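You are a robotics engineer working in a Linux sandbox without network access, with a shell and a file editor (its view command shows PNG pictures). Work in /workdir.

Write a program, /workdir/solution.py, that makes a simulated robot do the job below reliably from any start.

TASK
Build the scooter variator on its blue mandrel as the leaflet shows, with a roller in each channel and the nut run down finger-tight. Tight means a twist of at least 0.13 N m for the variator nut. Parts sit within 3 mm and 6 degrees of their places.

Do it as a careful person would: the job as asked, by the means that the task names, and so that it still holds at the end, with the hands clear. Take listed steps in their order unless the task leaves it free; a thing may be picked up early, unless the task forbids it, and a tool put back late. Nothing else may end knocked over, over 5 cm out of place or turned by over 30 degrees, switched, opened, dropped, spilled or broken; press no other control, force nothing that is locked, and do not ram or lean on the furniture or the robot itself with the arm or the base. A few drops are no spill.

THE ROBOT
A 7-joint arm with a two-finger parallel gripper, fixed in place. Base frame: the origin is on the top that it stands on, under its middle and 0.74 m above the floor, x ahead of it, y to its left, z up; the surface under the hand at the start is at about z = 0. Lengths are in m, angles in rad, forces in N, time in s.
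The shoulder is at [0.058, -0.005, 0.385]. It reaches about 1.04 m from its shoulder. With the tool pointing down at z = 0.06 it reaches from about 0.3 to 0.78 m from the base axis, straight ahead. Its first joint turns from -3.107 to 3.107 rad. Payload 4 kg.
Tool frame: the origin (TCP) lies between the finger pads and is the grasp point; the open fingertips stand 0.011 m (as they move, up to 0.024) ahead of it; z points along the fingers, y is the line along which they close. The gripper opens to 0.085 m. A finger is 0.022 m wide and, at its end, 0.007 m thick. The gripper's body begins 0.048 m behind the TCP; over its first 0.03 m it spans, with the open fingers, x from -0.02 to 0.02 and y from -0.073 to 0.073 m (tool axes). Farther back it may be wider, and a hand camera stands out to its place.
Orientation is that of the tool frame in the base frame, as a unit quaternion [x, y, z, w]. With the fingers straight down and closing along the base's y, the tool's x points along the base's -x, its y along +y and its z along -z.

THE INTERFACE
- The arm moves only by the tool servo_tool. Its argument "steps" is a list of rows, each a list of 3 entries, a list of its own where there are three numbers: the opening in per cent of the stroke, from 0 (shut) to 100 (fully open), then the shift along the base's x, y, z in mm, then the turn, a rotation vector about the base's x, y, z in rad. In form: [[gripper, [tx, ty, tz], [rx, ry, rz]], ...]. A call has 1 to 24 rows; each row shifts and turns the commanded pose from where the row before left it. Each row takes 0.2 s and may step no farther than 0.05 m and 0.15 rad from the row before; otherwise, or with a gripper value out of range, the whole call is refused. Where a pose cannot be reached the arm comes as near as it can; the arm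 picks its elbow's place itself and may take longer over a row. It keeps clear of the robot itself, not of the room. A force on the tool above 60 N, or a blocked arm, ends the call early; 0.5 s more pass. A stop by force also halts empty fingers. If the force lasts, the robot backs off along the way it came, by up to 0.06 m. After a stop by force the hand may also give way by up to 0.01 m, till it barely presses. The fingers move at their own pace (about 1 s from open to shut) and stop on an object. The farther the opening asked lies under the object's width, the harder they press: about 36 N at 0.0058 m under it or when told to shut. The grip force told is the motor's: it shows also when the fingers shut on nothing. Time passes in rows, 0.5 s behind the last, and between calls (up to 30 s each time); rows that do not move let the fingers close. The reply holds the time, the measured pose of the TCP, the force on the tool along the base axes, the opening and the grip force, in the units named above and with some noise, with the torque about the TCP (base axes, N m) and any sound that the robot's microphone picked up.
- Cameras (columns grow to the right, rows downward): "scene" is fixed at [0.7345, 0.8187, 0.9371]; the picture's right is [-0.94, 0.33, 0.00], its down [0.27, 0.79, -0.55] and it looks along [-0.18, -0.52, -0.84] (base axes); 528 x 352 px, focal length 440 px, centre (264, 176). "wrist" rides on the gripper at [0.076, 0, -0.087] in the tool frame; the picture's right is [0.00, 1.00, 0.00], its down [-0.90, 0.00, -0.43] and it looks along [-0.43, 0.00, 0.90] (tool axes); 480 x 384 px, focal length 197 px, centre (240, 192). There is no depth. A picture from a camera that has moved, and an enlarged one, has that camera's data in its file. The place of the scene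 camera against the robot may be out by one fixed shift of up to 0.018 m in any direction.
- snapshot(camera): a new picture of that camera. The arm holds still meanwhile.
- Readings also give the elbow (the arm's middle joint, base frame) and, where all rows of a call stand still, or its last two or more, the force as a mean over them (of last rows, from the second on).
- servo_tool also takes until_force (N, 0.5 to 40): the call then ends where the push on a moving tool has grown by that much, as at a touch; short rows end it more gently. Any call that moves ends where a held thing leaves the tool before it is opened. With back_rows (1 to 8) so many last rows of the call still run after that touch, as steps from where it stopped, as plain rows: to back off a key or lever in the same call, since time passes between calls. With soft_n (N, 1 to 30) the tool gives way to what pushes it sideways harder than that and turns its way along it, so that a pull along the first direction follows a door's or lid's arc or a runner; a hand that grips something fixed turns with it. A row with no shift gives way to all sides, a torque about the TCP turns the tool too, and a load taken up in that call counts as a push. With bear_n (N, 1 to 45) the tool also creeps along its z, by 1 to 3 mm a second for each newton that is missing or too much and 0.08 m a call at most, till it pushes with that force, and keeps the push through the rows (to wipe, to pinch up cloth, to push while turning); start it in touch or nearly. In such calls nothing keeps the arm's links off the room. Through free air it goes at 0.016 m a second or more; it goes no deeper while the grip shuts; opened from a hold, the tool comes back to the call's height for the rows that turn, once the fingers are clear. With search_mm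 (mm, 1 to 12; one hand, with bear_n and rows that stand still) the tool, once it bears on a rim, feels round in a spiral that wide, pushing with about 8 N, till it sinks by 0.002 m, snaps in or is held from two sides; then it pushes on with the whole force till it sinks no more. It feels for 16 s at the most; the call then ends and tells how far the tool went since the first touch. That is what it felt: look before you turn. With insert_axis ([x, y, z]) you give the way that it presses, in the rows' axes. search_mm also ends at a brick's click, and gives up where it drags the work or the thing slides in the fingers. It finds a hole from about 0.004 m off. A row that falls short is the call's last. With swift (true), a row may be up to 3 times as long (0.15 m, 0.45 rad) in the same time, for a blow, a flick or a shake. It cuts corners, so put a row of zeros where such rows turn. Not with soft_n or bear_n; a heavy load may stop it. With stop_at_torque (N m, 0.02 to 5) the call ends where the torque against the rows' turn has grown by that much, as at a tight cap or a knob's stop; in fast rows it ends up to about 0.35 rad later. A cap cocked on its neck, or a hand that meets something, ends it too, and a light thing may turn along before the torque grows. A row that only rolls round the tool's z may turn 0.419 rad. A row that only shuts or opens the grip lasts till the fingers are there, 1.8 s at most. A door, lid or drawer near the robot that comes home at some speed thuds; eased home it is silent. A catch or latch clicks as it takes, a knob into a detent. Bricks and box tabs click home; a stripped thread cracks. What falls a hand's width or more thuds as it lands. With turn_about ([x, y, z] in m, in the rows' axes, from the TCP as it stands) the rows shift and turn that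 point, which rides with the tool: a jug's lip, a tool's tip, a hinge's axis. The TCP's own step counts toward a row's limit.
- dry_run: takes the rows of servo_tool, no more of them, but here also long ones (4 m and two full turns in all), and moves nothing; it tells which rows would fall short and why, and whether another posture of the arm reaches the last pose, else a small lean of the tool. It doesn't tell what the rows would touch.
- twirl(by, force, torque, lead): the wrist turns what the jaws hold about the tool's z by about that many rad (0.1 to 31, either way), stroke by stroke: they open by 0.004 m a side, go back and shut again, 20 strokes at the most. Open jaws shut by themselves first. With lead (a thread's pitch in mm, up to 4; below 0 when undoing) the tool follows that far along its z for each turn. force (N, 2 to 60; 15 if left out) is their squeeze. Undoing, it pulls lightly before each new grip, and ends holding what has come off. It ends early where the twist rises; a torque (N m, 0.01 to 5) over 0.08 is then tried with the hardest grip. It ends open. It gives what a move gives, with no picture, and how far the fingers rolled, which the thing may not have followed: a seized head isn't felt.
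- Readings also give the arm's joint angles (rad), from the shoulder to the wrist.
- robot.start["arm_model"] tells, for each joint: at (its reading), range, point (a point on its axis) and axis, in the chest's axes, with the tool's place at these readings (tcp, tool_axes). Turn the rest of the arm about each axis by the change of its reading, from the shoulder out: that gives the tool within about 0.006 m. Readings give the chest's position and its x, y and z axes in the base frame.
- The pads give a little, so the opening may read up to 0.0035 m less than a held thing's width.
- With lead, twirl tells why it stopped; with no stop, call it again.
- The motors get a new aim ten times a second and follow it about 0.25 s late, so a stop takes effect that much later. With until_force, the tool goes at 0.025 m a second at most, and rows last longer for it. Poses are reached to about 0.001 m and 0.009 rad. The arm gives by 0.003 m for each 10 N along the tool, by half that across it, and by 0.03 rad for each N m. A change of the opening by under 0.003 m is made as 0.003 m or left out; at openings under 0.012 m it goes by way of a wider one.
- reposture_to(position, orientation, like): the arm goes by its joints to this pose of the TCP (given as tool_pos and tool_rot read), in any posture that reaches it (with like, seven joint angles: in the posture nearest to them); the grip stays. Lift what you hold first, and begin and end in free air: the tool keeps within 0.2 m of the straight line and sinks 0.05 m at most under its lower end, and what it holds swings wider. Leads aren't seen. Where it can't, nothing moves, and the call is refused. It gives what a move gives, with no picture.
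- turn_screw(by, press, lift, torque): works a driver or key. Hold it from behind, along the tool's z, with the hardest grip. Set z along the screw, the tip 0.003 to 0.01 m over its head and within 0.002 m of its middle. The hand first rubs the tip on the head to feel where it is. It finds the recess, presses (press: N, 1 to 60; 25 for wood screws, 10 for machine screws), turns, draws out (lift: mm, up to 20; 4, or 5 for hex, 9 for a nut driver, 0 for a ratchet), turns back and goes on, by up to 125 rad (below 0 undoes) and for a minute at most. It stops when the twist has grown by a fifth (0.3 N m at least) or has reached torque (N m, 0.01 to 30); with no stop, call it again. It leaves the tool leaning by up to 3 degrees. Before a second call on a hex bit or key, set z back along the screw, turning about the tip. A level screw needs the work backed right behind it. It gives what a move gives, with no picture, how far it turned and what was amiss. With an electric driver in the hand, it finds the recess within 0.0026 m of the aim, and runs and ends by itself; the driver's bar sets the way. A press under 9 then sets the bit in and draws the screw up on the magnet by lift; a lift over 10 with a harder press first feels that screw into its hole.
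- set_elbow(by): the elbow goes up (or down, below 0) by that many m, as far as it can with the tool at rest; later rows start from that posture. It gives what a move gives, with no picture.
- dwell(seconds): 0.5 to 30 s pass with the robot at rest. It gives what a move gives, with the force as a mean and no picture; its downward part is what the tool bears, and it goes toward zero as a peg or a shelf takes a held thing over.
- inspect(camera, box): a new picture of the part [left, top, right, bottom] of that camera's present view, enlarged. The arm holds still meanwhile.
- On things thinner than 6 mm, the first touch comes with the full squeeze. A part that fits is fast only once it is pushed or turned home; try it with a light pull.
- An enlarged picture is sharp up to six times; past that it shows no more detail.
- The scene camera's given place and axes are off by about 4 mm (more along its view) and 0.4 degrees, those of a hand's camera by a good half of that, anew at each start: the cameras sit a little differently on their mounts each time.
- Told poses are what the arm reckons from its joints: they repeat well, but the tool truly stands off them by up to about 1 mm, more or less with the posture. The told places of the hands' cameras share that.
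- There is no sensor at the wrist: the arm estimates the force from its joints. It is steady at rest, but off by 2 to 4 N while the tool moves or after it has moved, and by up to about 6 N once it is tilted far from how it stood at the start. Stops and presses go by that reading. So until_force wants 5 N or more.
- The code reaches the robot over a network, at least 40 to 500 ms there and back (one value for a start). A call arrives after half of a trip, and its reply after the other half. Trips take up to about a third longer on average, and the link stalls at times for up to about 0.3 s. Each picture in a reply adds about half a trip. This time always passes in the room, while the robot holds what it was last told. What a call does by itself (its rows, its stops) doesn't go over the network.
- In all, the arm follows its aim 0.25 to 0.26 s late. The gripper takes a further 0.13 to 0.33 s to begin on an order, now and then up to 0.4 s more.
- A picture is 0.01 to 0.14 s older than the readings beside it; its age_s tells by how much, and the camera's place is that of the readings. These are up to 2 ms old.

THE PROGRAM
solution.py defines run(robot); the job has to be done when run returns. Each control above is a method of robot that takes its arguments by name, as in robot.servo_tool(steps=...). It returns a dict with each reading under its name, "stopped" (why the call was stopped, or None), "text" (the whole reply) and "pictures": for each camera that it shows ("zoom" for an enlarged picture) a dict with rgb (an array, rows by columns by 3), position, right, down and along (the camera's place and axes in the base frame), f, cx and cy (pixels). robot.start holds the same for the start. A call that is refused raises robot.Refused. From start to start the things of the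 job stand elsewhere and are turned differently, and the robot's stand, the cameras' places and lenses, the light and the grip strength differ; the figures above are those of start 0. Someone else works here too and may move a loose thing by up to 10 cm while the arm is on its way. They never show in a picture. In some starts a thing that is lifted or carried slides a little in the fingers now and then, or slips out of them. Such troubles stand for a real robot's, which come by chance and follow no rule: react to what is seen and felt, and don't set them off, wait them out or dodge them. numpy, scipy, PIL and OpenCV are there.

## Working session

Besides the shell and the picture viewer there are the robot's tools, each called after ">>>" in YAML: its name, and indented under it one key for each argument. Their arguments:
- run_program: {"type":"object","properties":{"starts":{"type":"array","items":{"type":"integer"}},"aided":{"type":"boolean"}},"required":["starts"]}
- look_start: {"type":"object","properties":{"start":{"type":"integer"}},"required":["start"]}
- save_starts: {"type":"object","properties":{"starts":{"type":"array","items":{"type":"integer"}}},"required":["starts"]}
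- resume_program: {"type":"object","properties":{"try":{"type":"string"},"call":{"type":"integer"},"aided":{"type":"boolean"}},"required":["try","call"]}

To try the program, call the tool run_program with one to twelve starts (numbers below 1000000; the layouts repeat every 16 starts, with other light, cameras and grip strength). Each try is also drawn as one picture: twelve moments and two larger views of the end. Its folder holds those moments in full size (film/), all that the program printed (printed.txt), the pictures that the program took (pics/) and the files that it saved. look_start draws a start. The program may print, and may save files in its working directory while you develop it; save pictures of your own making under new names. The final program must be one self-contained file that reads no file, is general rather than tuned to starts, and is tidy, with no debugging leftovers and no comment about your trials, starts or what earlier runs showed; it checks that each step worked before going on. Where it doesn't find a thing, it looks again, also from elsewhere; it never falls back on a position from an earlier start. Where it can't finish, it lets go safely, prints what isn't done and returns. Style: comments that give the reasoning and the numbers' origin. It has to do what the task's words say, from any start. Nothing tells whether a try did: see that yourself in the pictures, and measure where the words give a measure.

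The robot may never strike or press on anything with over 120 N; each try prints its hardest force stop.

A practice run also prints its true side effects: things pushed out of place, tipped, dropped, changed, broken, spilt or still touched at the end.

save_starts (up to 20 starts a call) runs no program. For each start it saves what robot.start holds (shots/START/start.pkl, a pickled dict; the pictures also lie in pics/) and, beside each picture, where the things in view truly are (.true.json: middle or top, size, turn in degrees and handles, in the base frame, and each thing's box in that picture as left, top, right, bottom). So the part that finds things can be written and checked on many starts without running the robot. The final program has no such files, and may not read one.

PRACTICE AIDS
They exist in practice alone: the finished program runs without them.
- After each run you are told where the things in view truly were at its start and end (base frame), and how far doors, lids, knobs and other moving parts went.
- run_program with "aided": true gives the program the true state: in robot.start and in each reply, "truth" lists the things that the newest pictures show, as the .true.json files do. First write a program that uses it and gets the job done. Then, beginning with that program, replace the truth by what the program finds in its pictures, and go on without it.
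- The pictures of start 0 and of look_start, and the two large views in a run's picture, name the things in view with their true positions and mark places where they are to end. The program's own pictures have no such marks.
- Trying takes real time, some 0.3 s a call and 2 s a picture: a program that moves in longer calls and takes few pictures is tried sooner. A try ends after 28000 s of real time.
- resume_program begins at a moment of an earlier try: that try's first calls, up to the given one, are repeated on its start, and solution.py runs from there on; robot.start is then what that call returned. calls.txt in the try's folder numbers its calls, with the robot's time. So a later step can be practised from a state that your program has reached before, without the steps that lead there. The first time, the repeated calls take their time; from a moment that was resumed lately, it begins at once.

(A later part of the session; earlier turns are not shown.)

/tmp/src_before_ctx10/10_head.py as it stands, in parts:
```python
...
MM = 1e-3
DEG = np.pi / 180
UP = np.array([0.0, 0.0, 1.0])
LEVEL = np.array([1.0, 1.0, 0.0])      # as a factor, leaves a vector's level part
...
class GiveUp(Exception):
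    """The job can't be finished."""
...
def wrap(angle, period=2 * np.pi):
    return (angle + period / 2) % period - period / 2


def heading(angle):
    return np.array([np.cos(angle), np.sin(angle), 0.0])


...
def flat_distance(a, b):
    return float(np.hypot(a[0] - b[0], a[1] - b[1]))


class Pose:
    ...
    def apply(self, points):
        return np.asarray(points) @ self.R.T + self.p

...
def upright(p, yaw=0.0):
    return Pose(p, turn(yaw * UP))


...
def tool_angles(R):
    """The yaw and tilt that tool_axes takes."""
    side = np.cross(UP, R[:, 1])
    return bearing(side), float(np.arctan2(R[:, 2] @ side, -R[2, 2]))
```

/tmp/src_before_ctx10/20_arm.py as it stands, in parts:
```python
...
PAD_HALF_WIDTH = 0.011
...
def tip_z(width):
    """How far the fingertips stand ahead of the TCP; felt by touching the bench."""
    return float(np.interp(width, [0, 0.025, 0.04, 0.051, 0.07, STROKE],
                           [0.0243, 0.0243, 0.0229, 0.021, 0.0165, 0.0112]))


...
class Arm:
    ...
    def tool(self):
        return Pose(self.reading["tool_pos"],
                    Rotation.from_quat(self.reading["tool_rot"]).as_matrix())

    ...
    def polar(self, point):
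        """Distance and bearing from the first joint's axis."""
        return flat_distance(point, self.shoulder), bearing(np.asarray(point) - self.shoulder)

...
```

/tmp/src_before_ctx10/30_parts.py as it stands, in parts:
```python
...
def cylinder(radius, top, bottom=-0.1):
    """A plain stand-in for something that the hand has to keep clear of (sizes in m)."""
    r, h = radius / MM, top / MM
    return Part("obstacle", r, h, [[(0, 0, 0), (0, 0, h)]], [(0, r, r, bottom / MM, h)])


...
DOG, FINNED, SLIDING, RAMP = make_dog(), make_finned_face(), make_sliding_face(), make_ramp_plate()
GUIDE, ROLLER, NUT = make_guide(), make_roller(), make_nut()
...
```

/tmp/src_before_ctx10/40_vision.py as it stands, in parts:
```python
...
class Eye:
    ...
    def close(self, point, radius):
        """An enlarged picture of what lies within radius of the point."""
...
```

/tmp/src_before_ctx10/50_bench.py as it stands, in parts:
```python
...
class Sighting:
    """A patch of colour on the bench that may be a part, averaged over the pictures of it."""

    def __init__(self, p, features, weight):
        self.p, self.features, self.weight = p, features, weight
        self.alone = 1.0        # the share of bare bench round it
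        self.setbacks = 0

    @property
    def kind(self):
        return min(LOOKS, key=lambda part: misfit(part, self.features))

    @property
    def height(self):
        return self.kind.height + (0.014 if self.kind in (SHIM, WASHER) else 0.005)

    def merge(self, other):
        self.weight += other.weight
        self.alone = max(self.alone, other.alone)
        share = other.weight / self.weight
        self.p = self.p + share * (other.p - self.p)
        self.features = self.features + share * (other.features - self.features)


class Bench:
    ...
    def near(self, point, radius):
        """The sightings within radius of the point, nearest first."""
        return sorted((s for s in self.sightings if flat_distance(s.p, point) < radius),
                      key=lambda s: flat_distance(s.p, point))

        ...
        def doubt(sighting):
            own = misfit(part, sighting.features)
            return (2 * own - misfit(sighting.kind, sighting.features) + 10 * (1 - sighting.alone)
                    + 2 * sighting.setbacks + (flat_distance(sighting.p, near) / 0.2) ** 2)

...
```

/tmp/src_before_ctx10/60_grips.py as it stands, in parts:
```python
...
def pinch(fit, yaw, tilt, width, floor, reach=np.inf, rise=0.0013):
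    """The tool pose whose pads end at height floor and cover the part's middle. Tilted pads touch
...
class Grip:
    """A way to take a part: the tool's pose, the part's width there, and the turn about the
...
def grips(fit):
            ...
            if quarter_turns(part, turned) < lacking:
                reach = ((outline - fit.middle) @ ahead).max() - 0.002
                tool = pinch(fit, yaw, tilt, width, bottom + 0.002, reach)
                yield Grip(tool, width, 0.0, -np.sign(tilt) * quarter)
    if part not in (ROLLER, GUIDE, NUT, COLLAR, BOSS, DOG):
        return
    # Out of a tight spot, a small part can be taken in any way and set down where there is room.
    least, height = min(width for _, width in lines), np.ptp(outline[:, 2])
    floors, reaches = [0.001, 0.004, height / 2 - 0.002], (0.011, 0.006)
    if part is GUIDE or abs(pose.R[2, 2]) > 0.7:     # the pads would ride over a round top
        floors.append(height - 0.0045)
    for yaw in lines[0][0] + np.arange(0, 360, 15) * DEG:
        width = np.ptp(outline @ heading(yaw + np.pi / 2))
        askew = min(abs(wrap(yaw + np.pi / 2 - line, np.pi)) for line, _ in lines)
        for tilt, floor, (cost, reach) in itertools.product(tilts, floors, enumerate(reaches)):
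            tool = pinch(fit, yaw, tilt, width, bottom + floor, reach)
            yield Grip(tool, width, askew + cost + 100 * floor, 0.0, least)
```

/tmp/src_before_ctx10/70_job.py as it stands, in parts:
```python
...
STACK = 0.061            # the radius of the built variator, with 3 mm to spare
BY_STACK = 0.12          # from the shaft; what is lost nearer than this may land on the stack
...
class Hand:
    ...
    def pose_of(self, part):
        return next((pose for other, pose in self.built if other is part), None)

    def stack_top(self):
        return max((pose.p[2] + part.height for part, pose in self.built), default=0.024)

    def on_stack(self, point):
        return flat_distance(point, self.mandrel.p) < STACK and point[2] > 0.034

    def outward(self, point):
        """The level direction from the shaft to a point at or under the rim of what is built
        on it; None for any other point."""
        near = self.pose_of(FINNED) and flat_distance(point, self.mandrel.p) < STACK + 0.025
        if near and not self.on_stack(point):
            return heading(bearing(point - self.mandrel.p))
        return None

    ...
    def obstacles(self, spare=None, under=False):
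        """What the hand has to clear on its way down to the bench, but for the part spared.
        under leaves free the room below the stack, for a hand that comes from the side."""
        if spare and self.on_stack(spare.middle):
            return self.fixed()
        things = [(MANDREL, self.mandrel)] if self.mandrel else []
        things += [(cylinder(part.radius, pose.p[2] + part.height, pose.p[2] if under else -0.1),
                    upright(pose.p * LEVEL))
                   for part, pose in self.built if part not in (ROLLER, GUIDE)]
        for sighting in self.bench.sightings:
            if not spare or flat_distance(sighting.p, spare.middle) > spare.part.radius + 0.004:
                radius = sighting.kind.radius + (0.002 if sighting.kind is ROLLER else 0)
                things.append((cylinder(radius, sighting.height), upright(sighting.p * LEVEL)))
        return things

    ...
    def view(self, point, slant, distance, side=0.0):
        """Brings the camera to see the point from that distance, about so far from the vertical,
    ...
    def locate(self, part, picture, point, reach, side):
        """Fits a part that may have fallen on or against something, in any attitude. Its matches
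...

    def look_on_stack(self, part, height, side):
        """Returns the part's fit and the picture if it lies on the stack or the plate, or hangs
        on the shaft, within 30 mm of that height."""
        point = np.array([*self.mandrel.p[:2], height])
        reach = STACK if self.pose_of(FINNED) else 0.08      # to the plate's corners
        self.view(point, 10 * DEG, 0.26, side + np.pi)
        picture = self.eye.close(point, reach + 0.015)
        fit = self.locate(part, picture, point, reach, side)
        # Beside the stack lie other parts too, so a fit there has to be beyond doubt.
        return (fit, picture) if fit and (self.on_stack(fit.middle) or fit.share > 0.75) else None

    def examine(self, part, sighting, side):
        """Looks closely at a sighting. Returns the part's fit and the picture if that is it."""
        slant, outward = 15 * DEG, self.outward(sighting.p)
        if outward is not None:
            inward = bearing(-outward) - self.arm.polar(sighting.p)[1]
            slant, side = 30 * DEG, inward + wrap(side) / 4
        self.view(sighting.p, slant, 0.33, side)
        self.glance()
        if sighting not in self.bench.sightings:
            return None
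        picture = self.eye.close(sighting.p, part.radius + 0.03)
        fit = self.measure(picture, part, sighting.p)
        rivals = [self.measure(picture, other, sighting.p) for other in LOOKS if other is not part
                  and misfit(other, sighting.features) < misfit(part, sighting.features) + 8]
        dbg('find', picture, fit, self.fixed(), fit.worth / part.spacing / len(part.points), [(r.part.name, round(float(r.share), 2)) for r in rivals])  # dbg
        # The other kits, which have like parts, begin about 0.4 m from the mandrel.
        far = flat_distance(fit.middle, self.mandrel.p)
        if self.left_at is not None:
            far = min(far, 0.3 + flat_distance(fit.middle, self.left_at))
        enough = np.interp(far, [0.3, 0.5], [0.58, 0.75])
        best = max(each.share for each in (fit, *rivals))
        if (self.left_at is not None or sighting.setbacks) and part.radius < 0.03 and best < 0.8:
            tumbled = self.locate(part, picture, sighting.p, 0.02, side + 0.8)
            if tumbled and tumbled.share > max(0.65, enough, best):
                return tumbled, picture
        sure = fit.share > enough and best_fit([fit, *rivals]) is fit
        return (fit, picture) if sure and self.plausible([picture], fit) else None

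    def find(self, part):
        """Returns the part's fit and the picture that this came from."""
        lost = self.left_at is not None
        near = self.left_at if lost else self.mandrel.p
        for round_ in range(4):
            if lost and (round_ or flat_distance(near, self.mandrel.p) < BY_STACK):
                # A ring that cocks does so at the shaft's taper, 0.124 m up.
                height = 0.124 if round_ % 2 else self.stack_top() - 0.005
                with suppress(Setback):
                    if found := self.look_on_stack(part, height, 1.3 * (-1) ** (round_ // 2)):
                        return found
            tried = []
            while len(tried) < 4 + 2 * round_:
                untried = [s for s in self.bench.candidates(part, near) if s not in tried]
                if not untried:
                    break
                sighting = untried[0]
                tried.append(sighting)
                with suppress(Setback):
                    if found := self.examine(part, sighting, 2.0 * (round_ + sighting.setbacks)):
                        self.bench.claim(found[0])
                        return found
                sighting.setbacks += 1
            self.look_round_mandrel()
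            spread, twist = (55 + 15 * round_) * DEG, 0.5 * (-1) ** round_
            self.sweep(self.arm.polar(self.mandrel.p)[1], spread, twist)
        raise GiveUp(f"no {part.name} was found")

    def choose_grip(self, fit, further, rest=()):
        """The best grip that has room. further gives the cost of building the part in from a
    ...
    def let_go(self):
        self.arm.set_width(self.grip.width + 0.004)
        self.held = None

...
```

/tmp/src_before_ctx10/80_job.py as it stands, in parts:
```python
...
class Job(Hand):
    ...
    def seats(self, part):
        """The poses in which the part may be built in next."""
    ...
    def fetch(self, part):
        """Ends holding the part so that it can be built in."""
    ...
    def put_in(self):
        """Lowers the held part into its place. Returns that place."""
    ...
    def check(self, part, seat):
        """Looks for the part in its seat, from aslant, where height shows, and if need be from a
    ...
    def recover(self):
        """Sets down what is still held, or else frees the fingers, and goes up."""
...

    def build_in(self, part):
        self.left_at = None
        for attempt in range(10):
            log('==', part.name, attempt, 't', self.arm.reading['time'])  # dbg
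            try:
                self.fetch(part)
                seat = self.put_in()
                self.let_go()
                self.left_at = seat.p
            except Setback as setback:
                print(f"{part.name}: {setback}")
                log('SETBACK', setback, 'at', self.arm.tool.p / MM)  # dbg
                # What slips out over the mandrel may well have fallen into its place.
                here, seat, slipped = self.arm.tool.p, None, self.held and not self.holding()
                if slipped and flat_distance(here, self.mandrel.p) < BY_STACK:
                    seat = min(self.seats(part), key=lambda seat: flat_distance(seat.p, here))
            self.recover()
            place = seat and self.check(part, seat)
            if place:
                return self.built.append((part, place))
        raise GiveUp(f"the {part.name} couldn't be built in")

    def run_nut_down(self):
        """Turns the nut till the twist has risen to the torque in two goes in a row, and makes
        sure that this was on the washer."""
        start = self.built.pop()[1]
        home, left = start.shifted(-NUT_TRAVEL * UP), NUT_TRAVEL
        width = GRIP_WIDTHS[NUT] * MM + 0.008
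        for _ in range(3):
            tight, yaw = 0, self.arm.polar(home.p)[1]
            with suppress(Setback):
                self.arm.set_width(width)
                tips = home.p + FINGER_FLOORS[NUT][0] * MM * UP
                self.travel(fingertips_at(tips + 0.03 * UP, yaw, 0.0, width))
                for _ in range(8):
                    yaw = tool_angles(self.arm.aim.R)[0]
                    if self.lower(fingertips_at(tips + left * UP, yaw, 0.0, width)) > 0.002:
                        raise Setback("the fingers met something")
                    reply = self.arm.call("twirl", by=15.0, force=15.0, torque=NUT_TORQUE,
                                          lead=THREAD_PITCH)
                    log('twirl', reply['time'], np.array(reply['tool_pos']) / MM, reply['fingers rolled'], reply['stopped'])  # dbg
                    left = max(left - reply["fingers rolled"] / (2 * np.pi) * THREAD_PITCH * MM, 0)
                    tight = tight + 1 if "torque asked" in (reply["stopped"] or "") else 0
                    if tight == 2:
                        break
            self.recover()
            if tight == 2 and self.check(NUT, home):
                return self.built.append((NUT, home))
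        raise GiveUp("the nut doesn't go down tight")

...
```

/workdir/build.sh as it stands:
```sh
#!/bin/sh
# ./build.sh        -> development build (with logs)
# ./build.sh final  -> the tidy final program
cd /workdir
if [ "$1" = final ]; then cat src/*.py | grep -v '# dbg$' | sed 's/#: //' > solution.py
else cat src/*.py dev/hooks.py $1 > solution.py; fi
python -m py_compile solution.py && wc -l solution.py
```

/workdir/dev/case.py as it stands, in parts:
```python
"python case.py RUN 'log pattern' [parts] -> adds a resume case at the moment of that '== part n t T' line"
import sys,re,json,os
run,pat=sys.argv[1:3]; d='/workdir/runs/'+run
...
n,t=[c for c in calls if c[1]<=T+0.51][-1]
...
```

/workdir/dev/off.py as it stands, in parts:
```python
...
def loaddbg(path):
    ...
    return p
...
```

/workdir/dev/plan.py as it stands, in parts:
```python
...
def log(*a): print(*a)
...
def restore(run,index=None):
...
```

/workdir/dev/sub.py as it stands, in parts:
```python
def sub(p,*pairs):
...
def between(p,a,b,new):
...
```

```bash
cd /workdir && grep -B3 'turn 0 r' runs/0{37,41,44}_start*/log.txt | grep -v '  go t' | grep 'find_\|turn 0 r' | cut -c6-140 | head -70; cat dev/off.py | head -30
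```

```text
037_start140/log.txt-  d101_find_slide 0.631 at [300.6 429.9 7.0] 0.192 []
037_start140/log.txt:  grip cost 4.25 yaw/tilt 61.7 10 open 0.0301 turn 0 r 0.491
037_start141/log.txt-  d053_find_roller 0.759 at [468.4 632.5 10.1] 0.387 []
037_start141/log.txt:  grip cost 5.62 yaw/tilt -19.4 30 open 0.0348 turn 0 r 0.743
037_start141/log.txt-  d055_find_roller 0.76 at [468.3 632.8 10.1] 0.387 []
037_start141/log.txt:  grip cost 6.68 yaw/tilt 160 -25 open 0.0348 turn 0 r 0.744
037_start141/log.txt-  d057_find_roller 0.794 at [468.4 632.3 10.1] 0.421 []
037_start141/log.txt:  grip cost 6.77 yaw/tilt -65.1 30 open 0.0342 turn 0 r 0.748
037_start141/log.txt-  d127_find_nut 0.952 at [383.8 561.4 6.3] 0.645 [('copper shim', 0.38), ('roller', 0.55)]
037_start141/log.txt:  grip cost 4.65 yaw/tilt -84.9 -5 open 0.034 turn 0 r 0.648
037_start142/log.txt-  d012_find_roller 0.841 at [270.3 625.1 10.2] 0.417 [('nut', 0.33)]
037_start142/log.txt:  grip cost 6.32 yaw/tilt 33.8 -10 open 0.0342 turn 0 r 0.663
037_start142/log.txt:  grip cost 4.25 yaw/tilt -34.3 10 open 0.032 turn 0 r 0.514
037_start143/log.txt-  d012_find_roller 0.754 at [403.2 186.0 10.4] 0.342 []
037_start143/log.txt:  grip cost 4.87 yaw/tilt -6.95 20 open 0.0313 turn 0 r 0.383
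037_start143/log.txt-  d042_find_roller 0.713 at [621.3 -0.29 10.1] 0.318 [('nut', 0.41)]
037_start143/log.txt:  grip cost 4.36 yaw/tilt 128 -10 open 0.032 turn 0 r 0.559
037_start143/log.txt-  d128_find_nut 0.927 at [192.1 122.0 6.3] 0.601 [('copper shim', 0.48), ('roller', 0.51)]
037_start143/log.txt:  grip cost 4.45 yaw/tilt 8.06 -20 open 0.034 turn 0 r 0.181
037_start144/log.txt-  d059_find_roller 0.77 at [764.3 337.3 10.2] 0.401 []
037_start144/log.txt:  grip cost 4.35 yaw/tilt -20 15 open 0.032 turn 0 r 0.775
037_start145/log.txt-  d011_find_roller 0.785 at [686.0 155.1 10.2] 0.368 []
037_start145/log.txt:  grip cost 4.77 yaw/tilt -69.7 -15 open 0.0348 turn 0 r 0.647
037_start145/log.txt-  d041_find_roller 0.814 at [720.6 27.3 10.1] 0.425 []
037_start145/log.txt:  grip cost 4.7 yaw/tilt 149 -15 open 0.032 turn 0 r 0.656
037_start145/log.txt-  d049_find_roller 0.79 at [734.5 201.6 10.1] 0.382 []
037_start145/log.txt:  grip cost 5.59 yaw/tilt -53.2 -5 open 0.032 turn 0 r 0.708
037_start147/log.txt-  d014_find_roller 0.739 at [728.7 206.3 10.3] 0.345 [('nut', 0.37)]
037_start147/log.txt:  grip cost 5.22 yaw/tilt -35.5 -5 open 0.0348 turn 0 r 0.702
037_start147/log.txt-  d088_find_slide 0.861 at [599.0 261.0 8.1] 0.412 []
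037_start147/log.txt:  grip cost 7.35 yaw/tilt -74.1 30 open 0.033 turn 0 r 0.594
037_start148/log.txt:  grip cost 4.98 yaw/tilt 77.7 15 open 0.0348 turn 0 r 0.662
037_start148/log.txt-  d082_find_roller 0.73 at [470.6 587.5 7.7] 0.312 []
037_start148/log.txt:  grip cost 5.37 yaw/tilt 149 -10 open 0.032 turn 0 r 0.713
037_start149/log.txt-  d016_find_roller 0.767 at [716.8 180.5 10.2] 0.361 []
037_start149/log.txt:  grip cost 4.79 yaw/tilt -43.9 -10 open 0.0348 turn 0 r 0.684
037_start150/log.txt-  d012_find_roller 0.859 at [439.4 212.7 10.2] 0.436 []
037_start150/log.txt:  grip cost 5.82 yaw/tilt 65.5 -20 open 0.036 turn 0 r 0.438
037_start151/log.txt-  d012_find_slide 0.855 at [302.3 471.9 7.7] 0.32 []
037_start151/log.txt:  grip cost 7.8 yaw/tilt 104 15 open 0.0331 turn 0 r 0.533
041_start152/log.txt-  d034_find_drive 0.827 at [50.9 488.4 11.9] 0.48 [('washer', 0.37)]
041_start152/log.txt:  grip cost 4.91 yaw/tilt 50.6 0 open 0.0524 turn 0 r 0.488
041_start154/log.txt-  d094_find_slide 0.781 at [290.5 -62.4 7.8] 0.25 []
041_start154/log.txt:  grip cost 4.44 yaw/tilt 17.2 -10 open 0.026 turn 0 r 0.243
041_start155/log.txt-  d011_find_roller 0.747 at [661.6 125.2 10.3] 0.331 [('nut', 0.4)]
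041_start155/log.txt:  grip cost 4.54 yaw/tilt -82.7 -10 open 0.032 turn 0 r 0.615
041_start155/log.txt-  d032_find_copper 0.987 at [519.2 402.4 0.81] 0.691 [('nut', 0.51)]
041_start155/log.txt:  grip cost 6 yaw/tilt 4.92 30 open 0.0422 turn 0 r 0.608
041_start156/log.txt-  d066_find_roller 0.721 at [246.9 223.4 10.2] 0.317 [('nut', 0.41)]
041_start156/log.txt:  grip cost 7.49 yaw/tilt 36.5 -15 open 0.0356 turn 0 r 0.296
041_start156/log.txt-  d068_find_roller 0.696 at [245.4 220.1 10.2] 0.298 [('nut', 0.45)]
041_start156/log.txt:  grip cost 8.82 yaw/tilt -73.5 25 open 0.036 turn 0 r 0.285
041_start156/log.txt-  d070_find_roller 0.708 at [245.4 218.5 10.2] 0.31 [('nut', 0.43)]
041_start156/log.txt:  grip cost 8.98 yaw/tilt 46.3 -30 open 0.036 turn 0 r 0.297
041_start156/log.txt-  d072_find_roller 0.723 at [245.5 218.5 10.2] 0.324 [('nut', 0.44)]
041_start156/log.txt:  grip cost 8.47 yaw/tilt -115 -5 open 0.0348 turn 0 r 0.284
041_start156/log.txt-  d074_find_roller 0.653 at [247.6 219.7 10.2] 0.252 [('nut', 0.39)]
041_start156/log.txt:  grip cost 7.71 yaw/tilt 71.4 10 open 0.032 turn 0 r 0.288
041_start156/log.txt-  d076_find_roller 0.759 at [248.4 220.9 10.2] 0.358 [('nut', 0.41)]
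041_start156/log.txt:  grip cost 8.27 yaw/tilt -33.7 -20 open 0.0313 turn 0 r 0.297
041_start156/log.txt-  d078_find_roller 0.731 at [246.0 225.2 10.2] 0.335 [('nut', 0.41)]
041_start156/log.txt:  grip cost 7.45 yaw/tilt 54.5 -10 open 0.0348 turn 0 r 0.294
041_start156/log.txt-  d080_find_roller 0.762 at [244.3 223.4 10.2] 0.369 [('nut', 0.4)]
041_start156/log.txt:  grip cost 7.92 yaw/tilt 98.4 -15 open 0.036 turn 0 r 0.289
041_start156/log.txt-  d082_find_roller 0.647 at [250.3 225.6 10.1] 0.247 [('nut', 0.4)]
041_start156/log.txt:  grip cost 8.32 yaw/tilt 11.2 -15 open 0.0342 turn 0 r 0.301
041_start156/log.txt-  d084_find_roller 0.732 at [255.4 222.8 10.2] 0.336 [('nut', 0.41)]
041_start156/log.txt:  grip cost 8.21 yaw/tilt -49.9 -10 open 0.0342 turn 0 r 0.299
041_start157/log.txt:  grip cost 6.35 yaw/tilt -69.5 0 open 0.0342 turn 0 r 0.695
041_start157/log.txt-  d062_find_roller 0.771 at [468.3 632.4 10.2] 0.372 []
"offline helpers"
import sys,glob,json,os,time
src=''.join(open(f).read() for f in sorted(glob.glob('/workdir/src/*.py')))
exec(compile(src,'solution','exec'))
from PIL import Image
np.set_printoptions(precision=4,suppress=True,linewidth=200)
NOM=Pose(CAMERA_AT,np.column_stack([[0,1,0],[-np.cos(CAMERA_DIP),0,-np.sin(CAMERA_DIP)],[-np.sin(CAMERA_DIP),0,np.cos(CAMERA_DIP)]]))
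def loadpic(path,width=0.085,mount=Pose(np.zeros(3))):
    path=path.replace('.png','')
    j=json.load(open(path+'.json')); d={k:(np.array(v) if isinstance(v,list) else v) for k,v in j.items()}
    d['rgb']=np.array(Image.open(path+'.png').convert('RGB'))
    cam=Pose(d['position'],np.column_stack([d['right'],d['down'],d['along']]))
    p=Picture(d,cam@NOM.inverse(),width,mount); p.path=path; return p
def overlay(pic,part,pose,others=(),s=1,text=''):
    im=cv2.resize(pic.rgb.astype(np.uint8),None,fx=s,fy=s,interpolation=cv2.INTER_CUBIC)
    if pose is not None:
        P,T=visible_edges(pic,part,pose,others)
        if len(P):
            px,n=edge_normals(pic,pose,P,T); o,su=match_edges(pic,px,n,3)
            for u,a,b in zip((px+0.5)*s-0.5,o,su):
                cv2.circle(im,(int(round(u[0])),int(round(u[1]))),1 if s>1 else 0,(0,255,0) if b>0.5 and abs(a)<1.6 else (255,0,255),-1)
    cv2.putText(im,text,(3,14),0,0.5,(255,255,255),1)
    return im
def sheet(ims,out='/workdir/pics/a.png',cols=4,scale=1):
    ims=list(ims)
    while len(ims)%cols: ims.append(ims[0]*0)
    M=np.vstack([np.hstack(ims[i:i+cols]) for i in range(0,len(ims),cols)])
    if scale!=1: M=cv2.resize(M,None,fx=scale,fy=scale,interpolation=cv2.INTER_AREA)
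    Image.fromarray(M).save(out)
def truth(s):
```

```bash
cd /workdir && for r in 037_start141 041_start157 044_start173; do echo $r; grep -v '  go t' runs/$r/log.txt | grep -A7 'find_roller.* at \[46[0-9.]* 63' | cut -c1-140 | head -34; done
```

```text
037_start141
  d053_find_roller 0.759 at [468.4 632.5 10.1] 0.387 []
  grip cost 5.62 yaw/tilt -19.4 30 open 0.0348 turn 0 r 0.743
  d054_hover_roller 0.895 at [467.9 632.2 10.8] [-0.50 -0.33 0.74]
  lower  miss [1.2 0.10 3.1] [2.2, -2.1, 5.7]
SETBACK the fingers met something at [460.7 625.7 30.7]
== roller 1 t 694
  d055_find_roller 0.76 at [468.3 632.8 10.1] 0.387 []
  grip cost 6.68 yaw/tilt 160 -25 open 0.0348 turn 0 r 0.744
  d056_hover_roller 0.798 at [467.9 631.9 11.2] [-0.30 -0.95 1.1]
  lower  miss [-0.04 0.49 2.5] [0.6, 0.4, 7.2]
SETBACK the fingers met something at [460.6 626.7 30.6]
== roller 2 t 724
  d057_find_roller 0.794 at [468.4 632.3 10.1] 0.421 []
  grip cost 6.77 yaw/tilt -65.1 30 open 0.0342 turn 0 r 0.748
  d058_hover_roller 0.944 at [468.1 632.3 11.5] [-0.32 0.01 1.4]
  lower  miss [-0.30 -0.39 -0.19] [-1.0, 0.9, 2.8]
  closed 15.1 for 22.2 30.5
  aside [0.15 0.48 0.03] 30
  REFUSED [1.8 0.83 0.11 1.7 0.57 0.87 -2.2] [1.4 0.64 0.0 2.2 0.00 -0.25 0.0]
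  lower stopped in row 8: the force on the tool changed by as much a miss [-1.0 0.44 17.1] [1.5, -1.1, 4.9]
041_start157
  d062_find_roller 0.771 at [468.3 632.4 10.2] 0.372 []
  grip cost 7.66 yaw/tilt -64.7 25 open 0.0342 turn 0 r 0.748
  d063_hover_roller 0.891 at [468.0 632.5 11.1] [-0.31 0.17 0.97]
  lower  miss [-0.18 0.04 0.28] [1.8, 0.6, 1.1]
  closed 15.4 for 22.2 42.9
  aside [0.15 0.48 0.03] 25
  lower stopped in row 8: the force on the tool changed by as much a miss [0.12 0.75 17.0] [2.2, -1.5, 1.3]
  d064_find_roller 0.694 at [158.2 479.3 10.0] 0.289 []
044_start173
  d068_find_roller 0.771 at [468.7 633.0 10.0] 0.404 []
  grip cost 6.33 yaw/tilt -19.7 30 open 0.0348 turn 0 r 0.743
  d069_hover_roller 0.916 at [468.3 632.0 11.0] [-0.39 -0.95 0.96]
  lower  miss [-0.12 -0.67 -0.76] [2.0, 0.5, 0.4]
  closed 0 for 22.8 34.5
SETBACK the fingers didn't close on it at [459.8 625.2 34.3]
== roller 1 t 861
  d070_find_roller 0.746 at [495.8 662.7 10.2] 0.349 []
```

```bash
cd /workdir/dev && cat > t_edge.py <<'EOF'
"for the detour grips chosen in earlier runs: how high is the pads' edge at the part's middle"
from plan import *
import builtins,re
builtins.log=lambda *a:None
import plan; plan.log=builtins.log
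def edge(g,fit):
    yaw,tilt=tool_angles(g.tool.R); tips=g.tool.apply(UP*tip_z(g.width)); bottom=fit.pose.apply(fit.part.corners)[:,2].min()
    d=(fit.middle-tips)@heading(yaw)
    low=tips[2]-PAD_HALF_WIDTH*abs(np.sin(tilt))-bottom
    return low/MM,(low+(PAD_HALF_WIDTH*np.cos(tilt)-np.sign(tilt)*d)*abs(np.tan(tilt)))/MM
for run in sys.argv[1:]:
    L=[l for l in open(f'/workdir/runs/{run}/log.txt') if not l.startswith('  go t')]
    idx=0
    for k,l in enumerate(L):
        if l.startswith('STATE'): idx=int(l.split()[1])
        if 'turn 0 r' in l and '_find_' in L[k-1] and not L[k+1].startswith('ROOM'):
            p=loaddbg(run+'/'+L[k-1].split()[0]); J=restore(run,idx); t=time.time()
            J.within_reach=lambda tool:True
            g=J.choose_grip(p.fit,lambda g:0.0)
            out=next((x for x in L[k+1:k+6] if 'SETBACK' in x or 'aside' in x),'').strip()[:32]
            print(run,p.fit.part.name,np.round(p.fit.middle/MM),'|',l.split()[4:6],out,'->',g and (g.turn_over,np.round(np.array([wrap(tool_angles(g.tool.R)[0]-J.arm.polar(g.tool.p)[1]),tool_angles(g.tool.R)[1]])/DEG),np.round(edge(g,p.fit),1)))
EOF
python t_edge.py 037_start141 041_start157 044_start173 037_start147 044_start16[4-9] 2>&1 | cut -c1-190; cd ..; ls -d runs/044* | wc -l
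```

```text
037_start141 roller [468. 632.  10.] | ['-19.4', '30'] SETBACK the fingers met somethin -> (0.0, array([-19.,  30.]), array([1. , 7.4]))
037_start141 roller [468. 633.  10.] | ['160', '-25'] SETBACK the fingers met somethin -> (0.0, array([-20.,  30.]), array([1. , 7.4]))
037_start141 roller [468. 632.  10.] | ['-65.1', '30'] aside [0.15 0.48 0.03] 30 -> (0.0, array([-20.,  30.]), array([1. , 7.4]))
037_start141 nut [384. 561.   6.] | ['-84.9', '-5'] aside [0.32 0.43 0.03] -5 -> (None, array([-85.,  -5.]), array([4.2, 5.1]))
041_start157 roller [468. 632.  10.] | ['-64.7', '25'] aside [0.15 0.48 0.03] 25 -> (0.0, array([-65.,  25.]), array([4. , 9.1]))
041_start157 nut [383. 561.   6.] | ['-84.9', '-5'] aside [0.32 0.43 0.03] -5 -> (None, array([-85.,  -5.]), array([4.2, 5.1]))
044_start173 roller [469. 633.  10.] | ['-19.7', '30'] SETBACK the fingers didn't close -> (0.0, array([-20.,  30.]), array([ 8. , 14.4]))
044_start173 roller [496. 663.  10.] | ['-55.6', '40'] aside [0.15 0.47 0.03] 40 -> (None, array([-40.,  35.]), array([ 5.3, 10.8]))
044_start173 roller [247. 672.  10.] | ['77.7', '-15'] aside [0.16 0.50 0.03] -15 -> (0.0, array([ 78., -15.]), array([ 8., 11.]))
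044_start173 nut [384. 562.   6.] | ['-85', '-5'] aside [0.32 0.43 0.03] -5 -> (None, array([-85.,  -5.]), array([4., 5.]))
037_start147 slide guide [599. 261.   8.] | ['-74.1', '30'] aside [0.44 0.30 0.03] 30 -> (0.0, array([-74.,  30.]), array([1. , 4.5]))
Traceback (most recent call last):
  File "/workdir/dev/t_edge.py", line 12, in <module>
    L=[l for l in open(f'/workdir/runs/{run}/log.txt') if not l.startswith('  go t')]
                  ~~~~^^^^^^^^^^^^^^^^^^^^^^^^^^^^^^^^
FileNotFoundError: [Errno 2] No such file or directory: '/workdir/runs/044_start16[4-9]/log.txt'
12
```

```bash
cd /workdir/dev && cat > ed.py <<'EOF'
from sub import *
between('60_grips.py','    floors, reaches = [0.001',None,'''    floors, reaches, top = [0.001, 0.004, height / 2 - 0.002], (0.011, 0.006), height / 2
    if part is GUIDE or abs(pose.R[2, 2]) > 0.7:     # the pads would ride over a round top
        floors, top = [*floors, height - 0.0045], height - 0.004
    for yaw in lines[0][0] + np.arange(0, 360, 15) * DEG:
        width = np.ptp(outline @ heading(yaw + np.pi / 2))
        askew = min(abs(wrap(yaw + np.pi / 2 - line, np.pi)) for line, _ in lines)
        for tilt, floor, (cost, reach) in itertools.product(tilts, floors, enumerate(reaches)):
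            # At the part's middle, the edge of a tilted pad is higher than at its corner.
            edge = floor + max(2 * PAD_HALF_WIDTH * np.cos(tilt) - reach, 0) * abs(np.tan(tilt))
            cost += askew + 100 * floor + max(edge - top, 0) / MM
            yield Grip(pinch(fit, yaw, tilt, width, bottom + floor, reach), width, cost, 0.0, least)
''')
sub('70_job.py',('''                radius = sighting.kind.radius + (0.002 if sighting.kind is ROLLER else 0)
                things.append((cylinder(radius, sighting.height), upright(sighting.p * LEVEL)))
''','''                things += [(cylinder(*tier), upright(sighting.p * LEVEL))
                           for tier in sighting.tiers]
'''))
sub('50_bench.py',('''    def merge(self, other):''','''    @property
    def tiers(self):
        """Radii and heights of upright cylinders that cover it, with a few mm to spare."""
        if self.kind is RAMP:        # rim, dome and hub
            return (RAMP.radius, 0.005), (0.036, 0.009), (0.018, self.height)
        return [(self.kind.radius + 0.002 * (self.kind is ROLLER), self.height)]

    def merge(self, other):'''))
EOF
python ed.py; python t_edge.py 037_start141 041_start157 044_start173 037_start147 044_start16{4,5,6,7,8,9} 044_start17{0,1,2,4,5} 2>&1 | cut -c1-190; python - <<'EOF'
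import sys; sys.argv=['x']
from plan import *
J=restore('045_start184'); 
for d in ('d114_locate_roller','d121_locate_roller','d128_locate_roller'):
    p=loaddbg('045_start184/'+d); J.within_reach=lambda t:True; g=J.choose_grip(p.fit,lambda g:0.0); print(g and (g.turn_over,g.cost,np.round(np.array(tool_angles(g.tool.R))/DEG),g.tool.apply(UP*tip_z(g.width))))
EOF
```

```text
037_start141 roller [468. 632.  10.] | ['-19.4', '30'] SETBACK the fingers met somethin -> (0.0, array([-19.,  30.]), array([1. , 7.4]))
037_start141 roller [468. 633.  10.] | ['160', '-25'] SETBACK the fingers met somethin -> (0.0, array([-20.,  30.]), array([1. , 7.4]))
037_start141 roller [468. 632.  10.] | ['-65.1', '30'] aside [0.15 0.48 0.03] 30 -> (0.0, array([-20.,  30.]), array([1. , 7.4]))
037_start141 nut [384. 561.   6.] | ['-84.9', '-5'] aside [0.32 0.43 0.03] -5 -> (None, array([-85.,  -5.]), array([4.2, 5.1]))
041_start157 roller [468. 632.  10.] | ['-64.7', '25'] aside [0.15 0.48 0.03] 25 -> (0.0, array([-65.,  25.]), array([4. , 9.1]))
041_start157 nut [383. 561.   6.] | ['-84.9', '-5'] aside [0.32 0.43 0.03] -5 -> (None, array([-85.,  -5.]), array([4.2, 5.1]))
044_start173 roller [469. 633.  10.] | ['-19.7', '30'] SETBACK the fingers didn't close -> (0.0, array([-65.,  25.]), array([1. , 6.1]))
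044_start173 roller [496. 663.  10.] | ['-55.6', '40'] aside [0.15 0.47 0.03] 40 -> (None, array([-40.,  35.]), array([ 5.3, 10.8]))
044_start173 roller [247. 672.  10.] | ['77.7', '-15'] aside [0.16 0.50 0.03] -15 -> (0.0, array([63., -5.]), array([8., 9.]))
044_start173 nut [384. 562.   6.] | ['-85', '-5'] aside [0.32 0.43 0.03] -5 -> (None, array([-85.,  -5.]), array([4., 5.]))
037_start147 slide guide [599. 261.   8.] | ['-74.1', '30'] aside [0.44 0.30 0.03] 30 -> (0.0, array([-74.,  30.]), array([1. , 4.5]))
044_start164 roller [473. 588.   8.] | ['129', '-5'] aside [0.13 0.53 0.03] -5 -> (0.0, array([129.,  -5.]), array([4., 5.]))
044_start166 roller [426. 220.  11.] | ['94', '-10'] aside [0.45 0.32 0.03] -10 -> (0.0, array([ 94., -10.]), array([1. , 2.9]))
044_start166 roller [420. 233.  11.] | ['-86.9', '5'] aside [0.45 0.31 0.03] 5 -> (0.0, array([-87.,   5.]), array([1., 2.]))
044_start169 slide guide [753.  56.   8.] | ['146', '-15'] aside [0.56 0.06 0.03] -15 -> (None, array([86., -5.]), array([ 9., 10.]))
044_start170 slide guide [290. -62.   8.] | ['17.5', '-10'] aside [0.47 0.00 0.03] -10 -> (None, array([-75.,  45.]), array([ 9.1, 23.4]))
044_start171 roller [613. -12.  10.] | ['62.1', '0'] aside [0.50 -0.03 0.02] 0 -> (0.0, array([62.,  0.]), array([1., 1.]))
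044_start175 roller [622.   0.  10.] | ['128', '-10'] aside [0.62 0.27 0.03] -10 -> (0.0, array([128., -10.]), array([1. , 2.9]))
044_start175 nut [193. 122.   6.] | ['7.99', '-20'] aside [0.45 0.32 0.03] -20 -> (None, array([  8., -20.]), array([ 4.2, 10.4]))
  grip cost 5.217797650155436 yaw/tilt -57.17317266313977 -29.99999999999999 open 0.032 turn 1.5707963267948966 r 0.4997129334014726
(np.float64(1.5707963267948966), 0.0, array([  0., -30.]), array([0.3157, 0.4219, 0.0088]))
  grip cost 4.652831531479386 yaw/tilt -41.71215417380354 -29.99999999999999 open 0.032 turn 1.5707963267948966 r 0.5019012564276784
(np.float64(1.5707963267948966), 0.0, array([ 16., -30.]), array([0.3152, 0.4218, 0.0088]))
  grip cost 4.818818345677369 yaw/tilt -40.6744270936621 -29.999999999999996 open 0.032 turn 1.5707963267948966 r 0.5018342983828129
(np.float64(1.5707963267948966), 0.0, array([ 17., -30.]), array([0.3147, 0.4219, 0.0082]))
```

```bash
cd /workdir/dev && cat > ed.py <<'EOF'
from sub import *
between('70_job.py','    def look_on_stack(','    def examine(','''    def look_on(self, part, point, reach, side):
        """Returns the part's fit and the picture if it lies or hangs on something within reach
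        of the point and 30 mm of its height."""
        with suppress(Setback):
            self.view(point, 10 * DEG, 0.26, side + np.pi)
            picture = self.eye.close(point, reach + 0.015)
            fit = self.locate(part, picture, point, reach, side)
            # Off the stack lie other parts too, so a fit there has to be beyond doubt.
            if fit and (self.on_stack(fit.middle) or fit.share > 0.75):
                return fit, picture
        return None

    def perches(self, part, round_):
        """What the part may have fallen on, each as a point and a reach. The stack is searched at
        once for what was lost over it, and only late for what isn't known to be lost at all."""
        if self.left_at is None:
            first_round = 2
        else:
            first_round = int(flat_distance(self.left_at, self.mandrel.p) > BY_STACK)
        if round_ >= first_round:
            # A ring that cocks does so at the shaft's taper, 0.124 m up.
            height = 0.124 if round_ % 2 else self.stack_top() - 0.005
            reach = STACK if self.pose_of(FINNED) else 0.08      # to the plate's corners
            yield np.array([*self.mandrel.p[:2], height]), reach
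        if round_ >= max(first_round, 1) and part.radius < 0.03:
            yield from ((disc.p + 0.01 * UP, disc.kind.radius)
                        for disc in self.bench.near(self.mandrel.p, 0.45)
                        if disc.kind.radius > 0.05)

''')
between('70_job.py','        lost = self.left_at is not None\n','            tried = []','''        near = self.mandrel.p if self.left_at is None else self.left_at
        for round_ in range(4):
            for point, reach in self.perches(part, round_):
                if found := self.look_on(part, point, reach, 1.3 * (-1) ** (round_ // 2)):
                    return found
''')
between('80_job.py','    def build_in(','    def run_nut_down','''    def build_in(self, part):
        self.left_at = None
        for attempt in range(10):
            log('==', part.name, attempt, 't', self.arm.reading['time'])  # dbg
            try:
                self.fetch(part)
                seat = self.put_in()
                self.let_go()
                self.left_at = seat.p
            except Setback as setback:
                print(f"{part.name}: {setback}")
                log('SETBACK', setback, 'at', self.arm.tool.p / MM)  # dbg
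                seat = None
            self.recover()
            if not seat and self.left_by_stack():
                # What slipped out there, or hung on the shaft, may have slid into its place.
                seat = min(self.seats(part), key=lambda seat: flat_distance(seat.p, self.left_at))
            place = seat and self.check(part, seat)
            if place:
                return self.built.append((part, place))
        raise GiveUp(f"the {part.name} couldn't be built in")

''')
sub('70_job.py',('''        if self.left_at is None:
            first_round = 2
        else:
            first_round = int(flat_distance(self.left_at, self.mandrel.p) > BY_STACK)
''','''        first_round = 0 if self.left_by_stack() else 2 if self.left_at is None else 1
'''),('''    def outward(self, point):''','''    def left_by_stack(self):
        return self.left_at is not None and flat_distance(self.left_at, self.mandrel.p) < BY_STACK

    def outward(self, point):'''))
EOF
python ed.py; cd ..; ./build.sh; cat src/*.py | grep -v '# dbg$' | sed 's/#: //' | awk 'length>100'; grep -n 'look_on_stack' src/*.py dev/hooks.py dev/drop.py
python dev/case.py 045_start184 '^== roller 0 t 1387' 1; python dev/case.py 045_start180 '^== roller 0 t 1149' 1; grep -n '^==\|SETBACK' runs/045_start178/log.txt | head -12
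```

```text
2395 solution.py
045_start184 call 658 t 1387.3
045_start180 call 711 t 1149.5
66:== starter dog 0 t 124
102:== finned drive face 0 t 174
123:SETBACK it slipped out at [289.5 553.2 203.9]
136:== finned drive face 1 t 240
186:SETBACK it isn't where it was at [295.7 544.0 182.1]
188:== finned drive face 2 t 392
244:SETBACK there is no room for the fingers at [123.6 613.8 74.1]
246:== finned drive face 3 t 514
278:SETBACK there is no room for the fingers at [49.9 558.7 75.3]
280:== finned drive face 4 t 582
315:SETBACK there is no room for the fingers at [154.7 336.9 72.4]
317:== finned drive face 5 t 660
```

```bash
cd /workdir && python dev/case.py 045_start178 '^== finned drive face 1 t 240' 1; head -3 runs/045_start178/calls.txt; ls runs | tail -3
```

```text
045_start178 call 178 t 240.4
1 0.1 s dry_run
2 7.7 s reposture_to
3 7.9 s inspect
045_start185
045_start186
045_start187
```

>>> resume_program:
  try: "045_start184"
  call: 658

```text
start 184: the program ran to its end; ended at 2749 s after 781 calls; force stops 0; side effects: none; picture: runs/046_start184/film.png
truly, at the start (base frame, m): starter dog middle [0.32, 0.549, 0.005], turned -54.0 degrees; finned drive face middle [0.002, 0.67, 0.016], turned 77.0 degrees; copper shim middle [0.136, 0.378, 0.015], turned -116.0 degrees; long drive boss middle [0.045, 0.532, 0.018], turned 50.0 degrees; sliding face middle [0.33, 0.714, 0.021], turned -75.0 degrees; roller weight middle [0.1, 0.579, 0.01], turned -140.0 degrees; roller weight middle [0.205, 0.687, 0.01], turned 138.0 degrees; roller weight middle [0.18, 0.64, 0.01], turned 1.0 degrees; roller weight middle [0.164, 0.592, 0.01], turned 54.0 degrees; roller weight middle [0.428, 0.567, 0.01], turned 42.0 degrees;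 roller weight middle [0.382, 0.245, 0.01], turned -148.0 degrees; ramp plate middle [0.282, 0.367, 0.009], turned 86.0 degrees; slide guide middle [0.377, 0.305, 0.008], turned 139.0 degrees; slide guide middle [0.184, 0.445, 0.008], turned 58.0 degrees; slide guide middle [0.296, 0.255, 0.008], turned 169.0 degrees; spacer collar middle [0.214, 0.267, 0.006], turned 98.0 degrees
truly, at the end (base frame, m): starter dog middle [0.312, 0.561, 0.005], turned -79.0 degrees; finned drive face middle [0.245, 0.5, 0.04], turned 56.0 degrees; long drive boss middle [0.245, 0.5, 0.075], turned 62.0 degrees; sliding face middle [0.245, 0.5, 0.078], turned -90.0 degrees; roller weight middle [0.221, 0.487, 0.078], turned -150.0 degrees; roller weight middle [0.268, 0.515, 0.078], turned 30.0 degrees; roller weight middle [0.221, 0.514, 0.078], turned 150.0 degrees; roller weight middle [0.245, 0.528, 0.078], turned 90.0 degrees; roller weight middle [0.268, 0.487, 0.078], turned 150.0 degrees; ramp plate middle [0.282, 0.367, 0.009], turned 86.0 degrees; slide guide middle [0.377, 0.305, 0.008], turned 139.0 degrees; slide guide middle [0.184, 0.445, 0.008], turned 58.0 degrees; slide guide middle [0.296, 0.255, 0.008], turned 169.0 degrees; spacer collar middle [0.214, 0.267, 0.006], turned 98.0 degrees; steel washer middle [0.11, 0.325, 0.015], turned -116.0 degrees; variator nut middle [0.081, 0.478, 0.007], turned 134.0 degrees
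Not finished: no roller was found. Still to do: fit the roller, run the nut down.
```

```bash
cd /workdir && sed -n 40,165p runs/045_start184/log.txt | grep -v '  go t' | cut -c1-170; echo ------; grep -v '  go t' runs/046_start184/log.txt | cut -c1-150 | head -60
```

```text
  d007_calib_mandrel 0.942 at [243.8 498.5 75.3] 
  d008_calib_mandrel 0.94 at [243.4 500.8 74.0] 
  d009_calib_mandrel 0.938 at [244.5 501.8 73.5] 
  d010_calib_mandrel 0.948 at [242.5 500.1 72.8] 
  d011_calib_mandrel 0.94 at [243.8 498.2 74.3] 
mount [0.12 -1.3 -1.4] [2.6 0.96 2.6] mandrel [244.8 499.6 0.23] 90.1 10
sightings [('spacer', 213, 266), ('slide', 378, 303), ('slide', 297, 253), ('roller', 382, 244), ('finned', 211, -10), ('washer', 109, 323), ('drive', 400, -131), ('slide
  d012_find_slide 0.925 at [183.7 445.4 7.7] 0.341 []
  grip cost 1.72 yaw/tilt -16.8 20 open 0.03 turn None r 0.461
ROOM slide guide 81.7 None
STATE 0 call 100 told 75.57 -0.02 -86.81
== starter dog 0 t 153
  d013_find_starter 0.895 at [319.9 548.4 5.3] 0.603 []
  grip cost 0.563 yaw/tilt -47.8 0 open 0.0574 turn None r 0.607
  d014_hover_starter 0.872 at [320.2 548.7 6.3] [0.30 0.33 1.0]
  lower  miss [0.17 0.58 -0.35] [0.1, 0.3, -0.9]
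  closed 43.9 for 45.4 21.4
SETBACK it slipped out at [310.3 542.3 84.0]
  d015_check_starter 0.15 at [244.8 500.3 38.4] [0.68 0.66 0.67]
  d016_check_starter 0.108 at [243.1 500.3 34.7] [0.68 0.67 0.69]
  d017_check_starter 0.108 at [243.8 500.0 30.2] [0.72 0.72 0.73]
== starter dog 1 t 219
  d018_locate_starter 0.864 at [310.4 542.0 10.6] True 12.7
  d019_locate_starter 0.864 at [310.4 542.0 10.6] True 12.7
  grip cost 0.618 yaw/tilt -53.8 2.68 open 0.0574 turn None r 0.599
  d020_hover_starter 0.823 at [310.7 542.5 11.8] [0.29 0.45 1.2]
  lower  miss [-0.47 0.02 -0.21] [-0.2, -0.1, -0.9]
  closed 43.9 for 45.4 21.2
  d021_hand_starter 0.856 at [244.7 499.4 164.4] [-0.16 0.16 -0.07] [0.33 -1.1 0.17] 
  lower  miss [-0.13 0.31 0.59] [0.4, 0.9, -1.7]
  reached 52.6 over seat; left 0.589
  bias [-0.09 0.21 0.0]
  d022_check_starter 0.887 at [245.1 499.1 31.9] [0.90 0.90 0.90]
  off [0.25 -0.50 2.2] -173
STATE 1 call 172 told 75.45 0.05 -86.83
== finned drive face 0 t 311
  d023_find_finned 0.983 at [2.5 669.5 15.4] 0.894 [('sliding face', 0.31)]
  grip cost 0.22 yaw/tilt -2.81 0 open 0.0422 turn None r 0.672
  d024_hover_finned 0.991 at [2.2 669.6 15.8] [-0.26 0.10 0.48]
  lower  miss [-0.10 -0.23 -0.39] [0.2, 0.0, -1.0]
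  closed 28.7 for 30.2 21.8
  d025_hand_finned 0.974 at [244.6 499.9 175.4] [0.01 0.13 -0.17] [0.01 0.14 0.89] 
  lower  miss [0.03 -0.07 0.88] [-0.2, -0.2, -2.6]
  reached 24.9 over seat; left 0.88
  bias [-0.07 0.16 0.0]
  d026_check_finned 0.982 at [245.0 499.8 49.9] [1.00 1.00 1.00]
  off [0.17 0.19 0.22] -17.4
STATE 2 call 205 told 75.42 0.05 -86.83
== copper shim 0 t 374
------
RESUME {'run': '045_start184', 'start': 184, 'call': 658, 'time': 1387.3, 'state': '/workdir/runs/045_start184/state_10.bin', 'parts': 1}
STATE 10 call 658 told 75.41 0.01 -86.87
== roller 0 t 1375
  d501_find_roller 0.418 at [291.8 413.5 10.0] 0.0402 []
  d502_locate_roller 0.538 at [291.8 413.6 16.4] False None
  d503_locate_roller 0.538 at [291.8 413.6 16.4] False None
  d504_find_roller 0.571 at [81.0 477.8 7.4] 0.173 [('copper shim', 0.47), ('nut', 0.93)]
  REFUSED [1.2 -0.10 -0.01 1.9 0.00 1.4 0.64] [2.0 0.16 0.0 1.7 -0.13 1.2 0.69]
  REFUSED [1.1 0.40 -1.3 1.6 0.33 1.2 0.26] [1.6 0.16 0.0 1.7 -0.13 1.2 0.69]
  REFUSED [1.5 0.42 -0.04 1.4 -0.27 1.0 0.76] [1.8 0.42 0.0 1.4 -0.30 1.0 0.78]
  d505_find_roller 0.812 at [428.9 332.1 10.2] 0.402 []
  grip cost 5.23 yaw/tilt 149 -20 open 0.0348 turn 0 r 0.49
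  d506_hover_roller 0.806 at [427.6 332.3 11.3] [-1.3 0.14 1.1]
  lower  miss [-0.28 0.28 0.13] [-1.8, 1.6, 0.5]
  closed 22.8 for 22.8 22
  aside [0.34 0.21 0.03] -20
  lower stopped in row 10: the force on the tool changed by as much  miss [-0.38 0.41 3.0] [-1.9, 0.5, -0.1]
  d507_find_roller 0.836 at [345.9 200.9 10.2] 0.425 []
  grip cost 0.00619 yaw/tilt 13.3 0 open 0.027 turn None r 0.35
  d508_hover_roller 0.984 at [345.7 201.5 11.3] [-0.26 0.58 1.0]
  lower  miss [0.02 0.19 0.32] [-1.1, 1.2, -0.9]
  closed 14.9 for 15 21.7
  d509_hand_roller 0.676 at [244.7 469.1 115.2] [0.02 -0.58 0.03] [-0.23 -0.07 -0.30] 
  d510_turn_sliding 0.255 at [245.0 499.5 87.8] 0.986 [0.14 -0.04 66.6]
  lower  miss [0.31 0.79 0.29] [-1.9, 0.0, -0.8]
  reached 6.86 over seat; left 0.295
  d511_turn_sliding 0.341 at [244.5 499.1 88.0] 0.0925 [-0.28 -0.44 66.8]
  d512_check_roller 0.68 at [243.8 470.8 91.8] [0.89 0.82]
  off [-1.5 -1.2 3.7] -90.3
  d513_turn_sliding 0.257 at [245.2 499.4 88.1] 2.56 [0.40 -0.16 66.9]
  d514_check_roller 0.789 at [244.9 472.3 80.9] [0.96 0.96]
  off [-0.35 0.31 -7.2] -89.7
  REFUSED [1.2 0.64 0.01 1.5 0.10 0.96 -1.6] [1.8 0.59 0.0 2.1 1.3 0.80 -2.5]
  d515_turn_sliding 0.265 at [244.9 499.4 88.3] -0.335 [0.09 -0.20 67.0]
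  d516_check_roller 0.295 at [244.2 470.9 89.3] [0.81 0.82]
== roller 1 t 1641
  d517_locate_roller 0.765 at [244.7 472.3 78.9] False None
  d518_locate_roller 0.765 at [244.7 472.3 78.9] False None
  d519_find_roller 0.455 at [258.4 405.2 10.0] 0.0723 []
  d520_locate_roller 0.391 at [261.5 410.8 -4.3] False None
  d521_locate_roller 0.391 at [261.5 410.8 -4.3] False None
  d522_find_roller 0.507 at [80.7 477.7 7.5] 0.129 [('copper shim', 0.38), ('nut', 0.91)]
  REFUSED [1.2 -0.10 -0.01 1.9 0.00 1.4 0.63] [2.0 0.16 0.0 1.7 -0.13 1.2 0.69]
  REFUSED [1.1 0.39 -1.3 1.6 0.33 1.2 0.26] [1.6 0.16 0.0 1.7 -0.13 1.2 0.69]
  REFUSED [1.5 0.42 -0.04 1.4 -0.27 1.0 0.76] [1.8 0.42 0.0 1.4 -0.30 1.0 0.78]
  d523_locate_roller 0.54 at [241.7 480.6 133.9] False None
  d524_locate_roller 0.54 at [241.7 480.6 133.9] False None
  d525_locate_roller 0.614 at [319.2 393.8 -3.0] False None
  d526_locate_roller 0.614 at [319.2 393.8 -3.0] False None
  d527_find_roller 0.437 at [293.5 413.0 10.0] 0.0573 []
  d528_locate_roller 0.708 at [271.3 434.2 42.6] False None
  d529_locate_roller 0.708 at [271.3 434.2 42.6] False None
  d530_find_roller 0.581 at [80.8 477.9 7.4] 0.182 [('copper shim', 0.46), ('nut', 0.93)]
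  REFUSED [1.6 -0.10 -0.12 1.9 -0.01 1.4 -0.62] [2.4 0.16 0.0 1.7 0.13 1.2 -0.69]
  unsettled [-32.5 -195.3 11.0]
  unsettled [-32.4 -195.4 11.1]
  unsettled [-32.4 -195.4 11.1]
  REFUSED [2.9 -0.15 0.96 1.9 0.15 1.4 -0.81] [2.0 0.16 0.0 1.7 0.13 1.2 -0.69]
  unsettled [89.9 -91.8 14.6]
  unsettled [89.9 -91.8 14.6]
```

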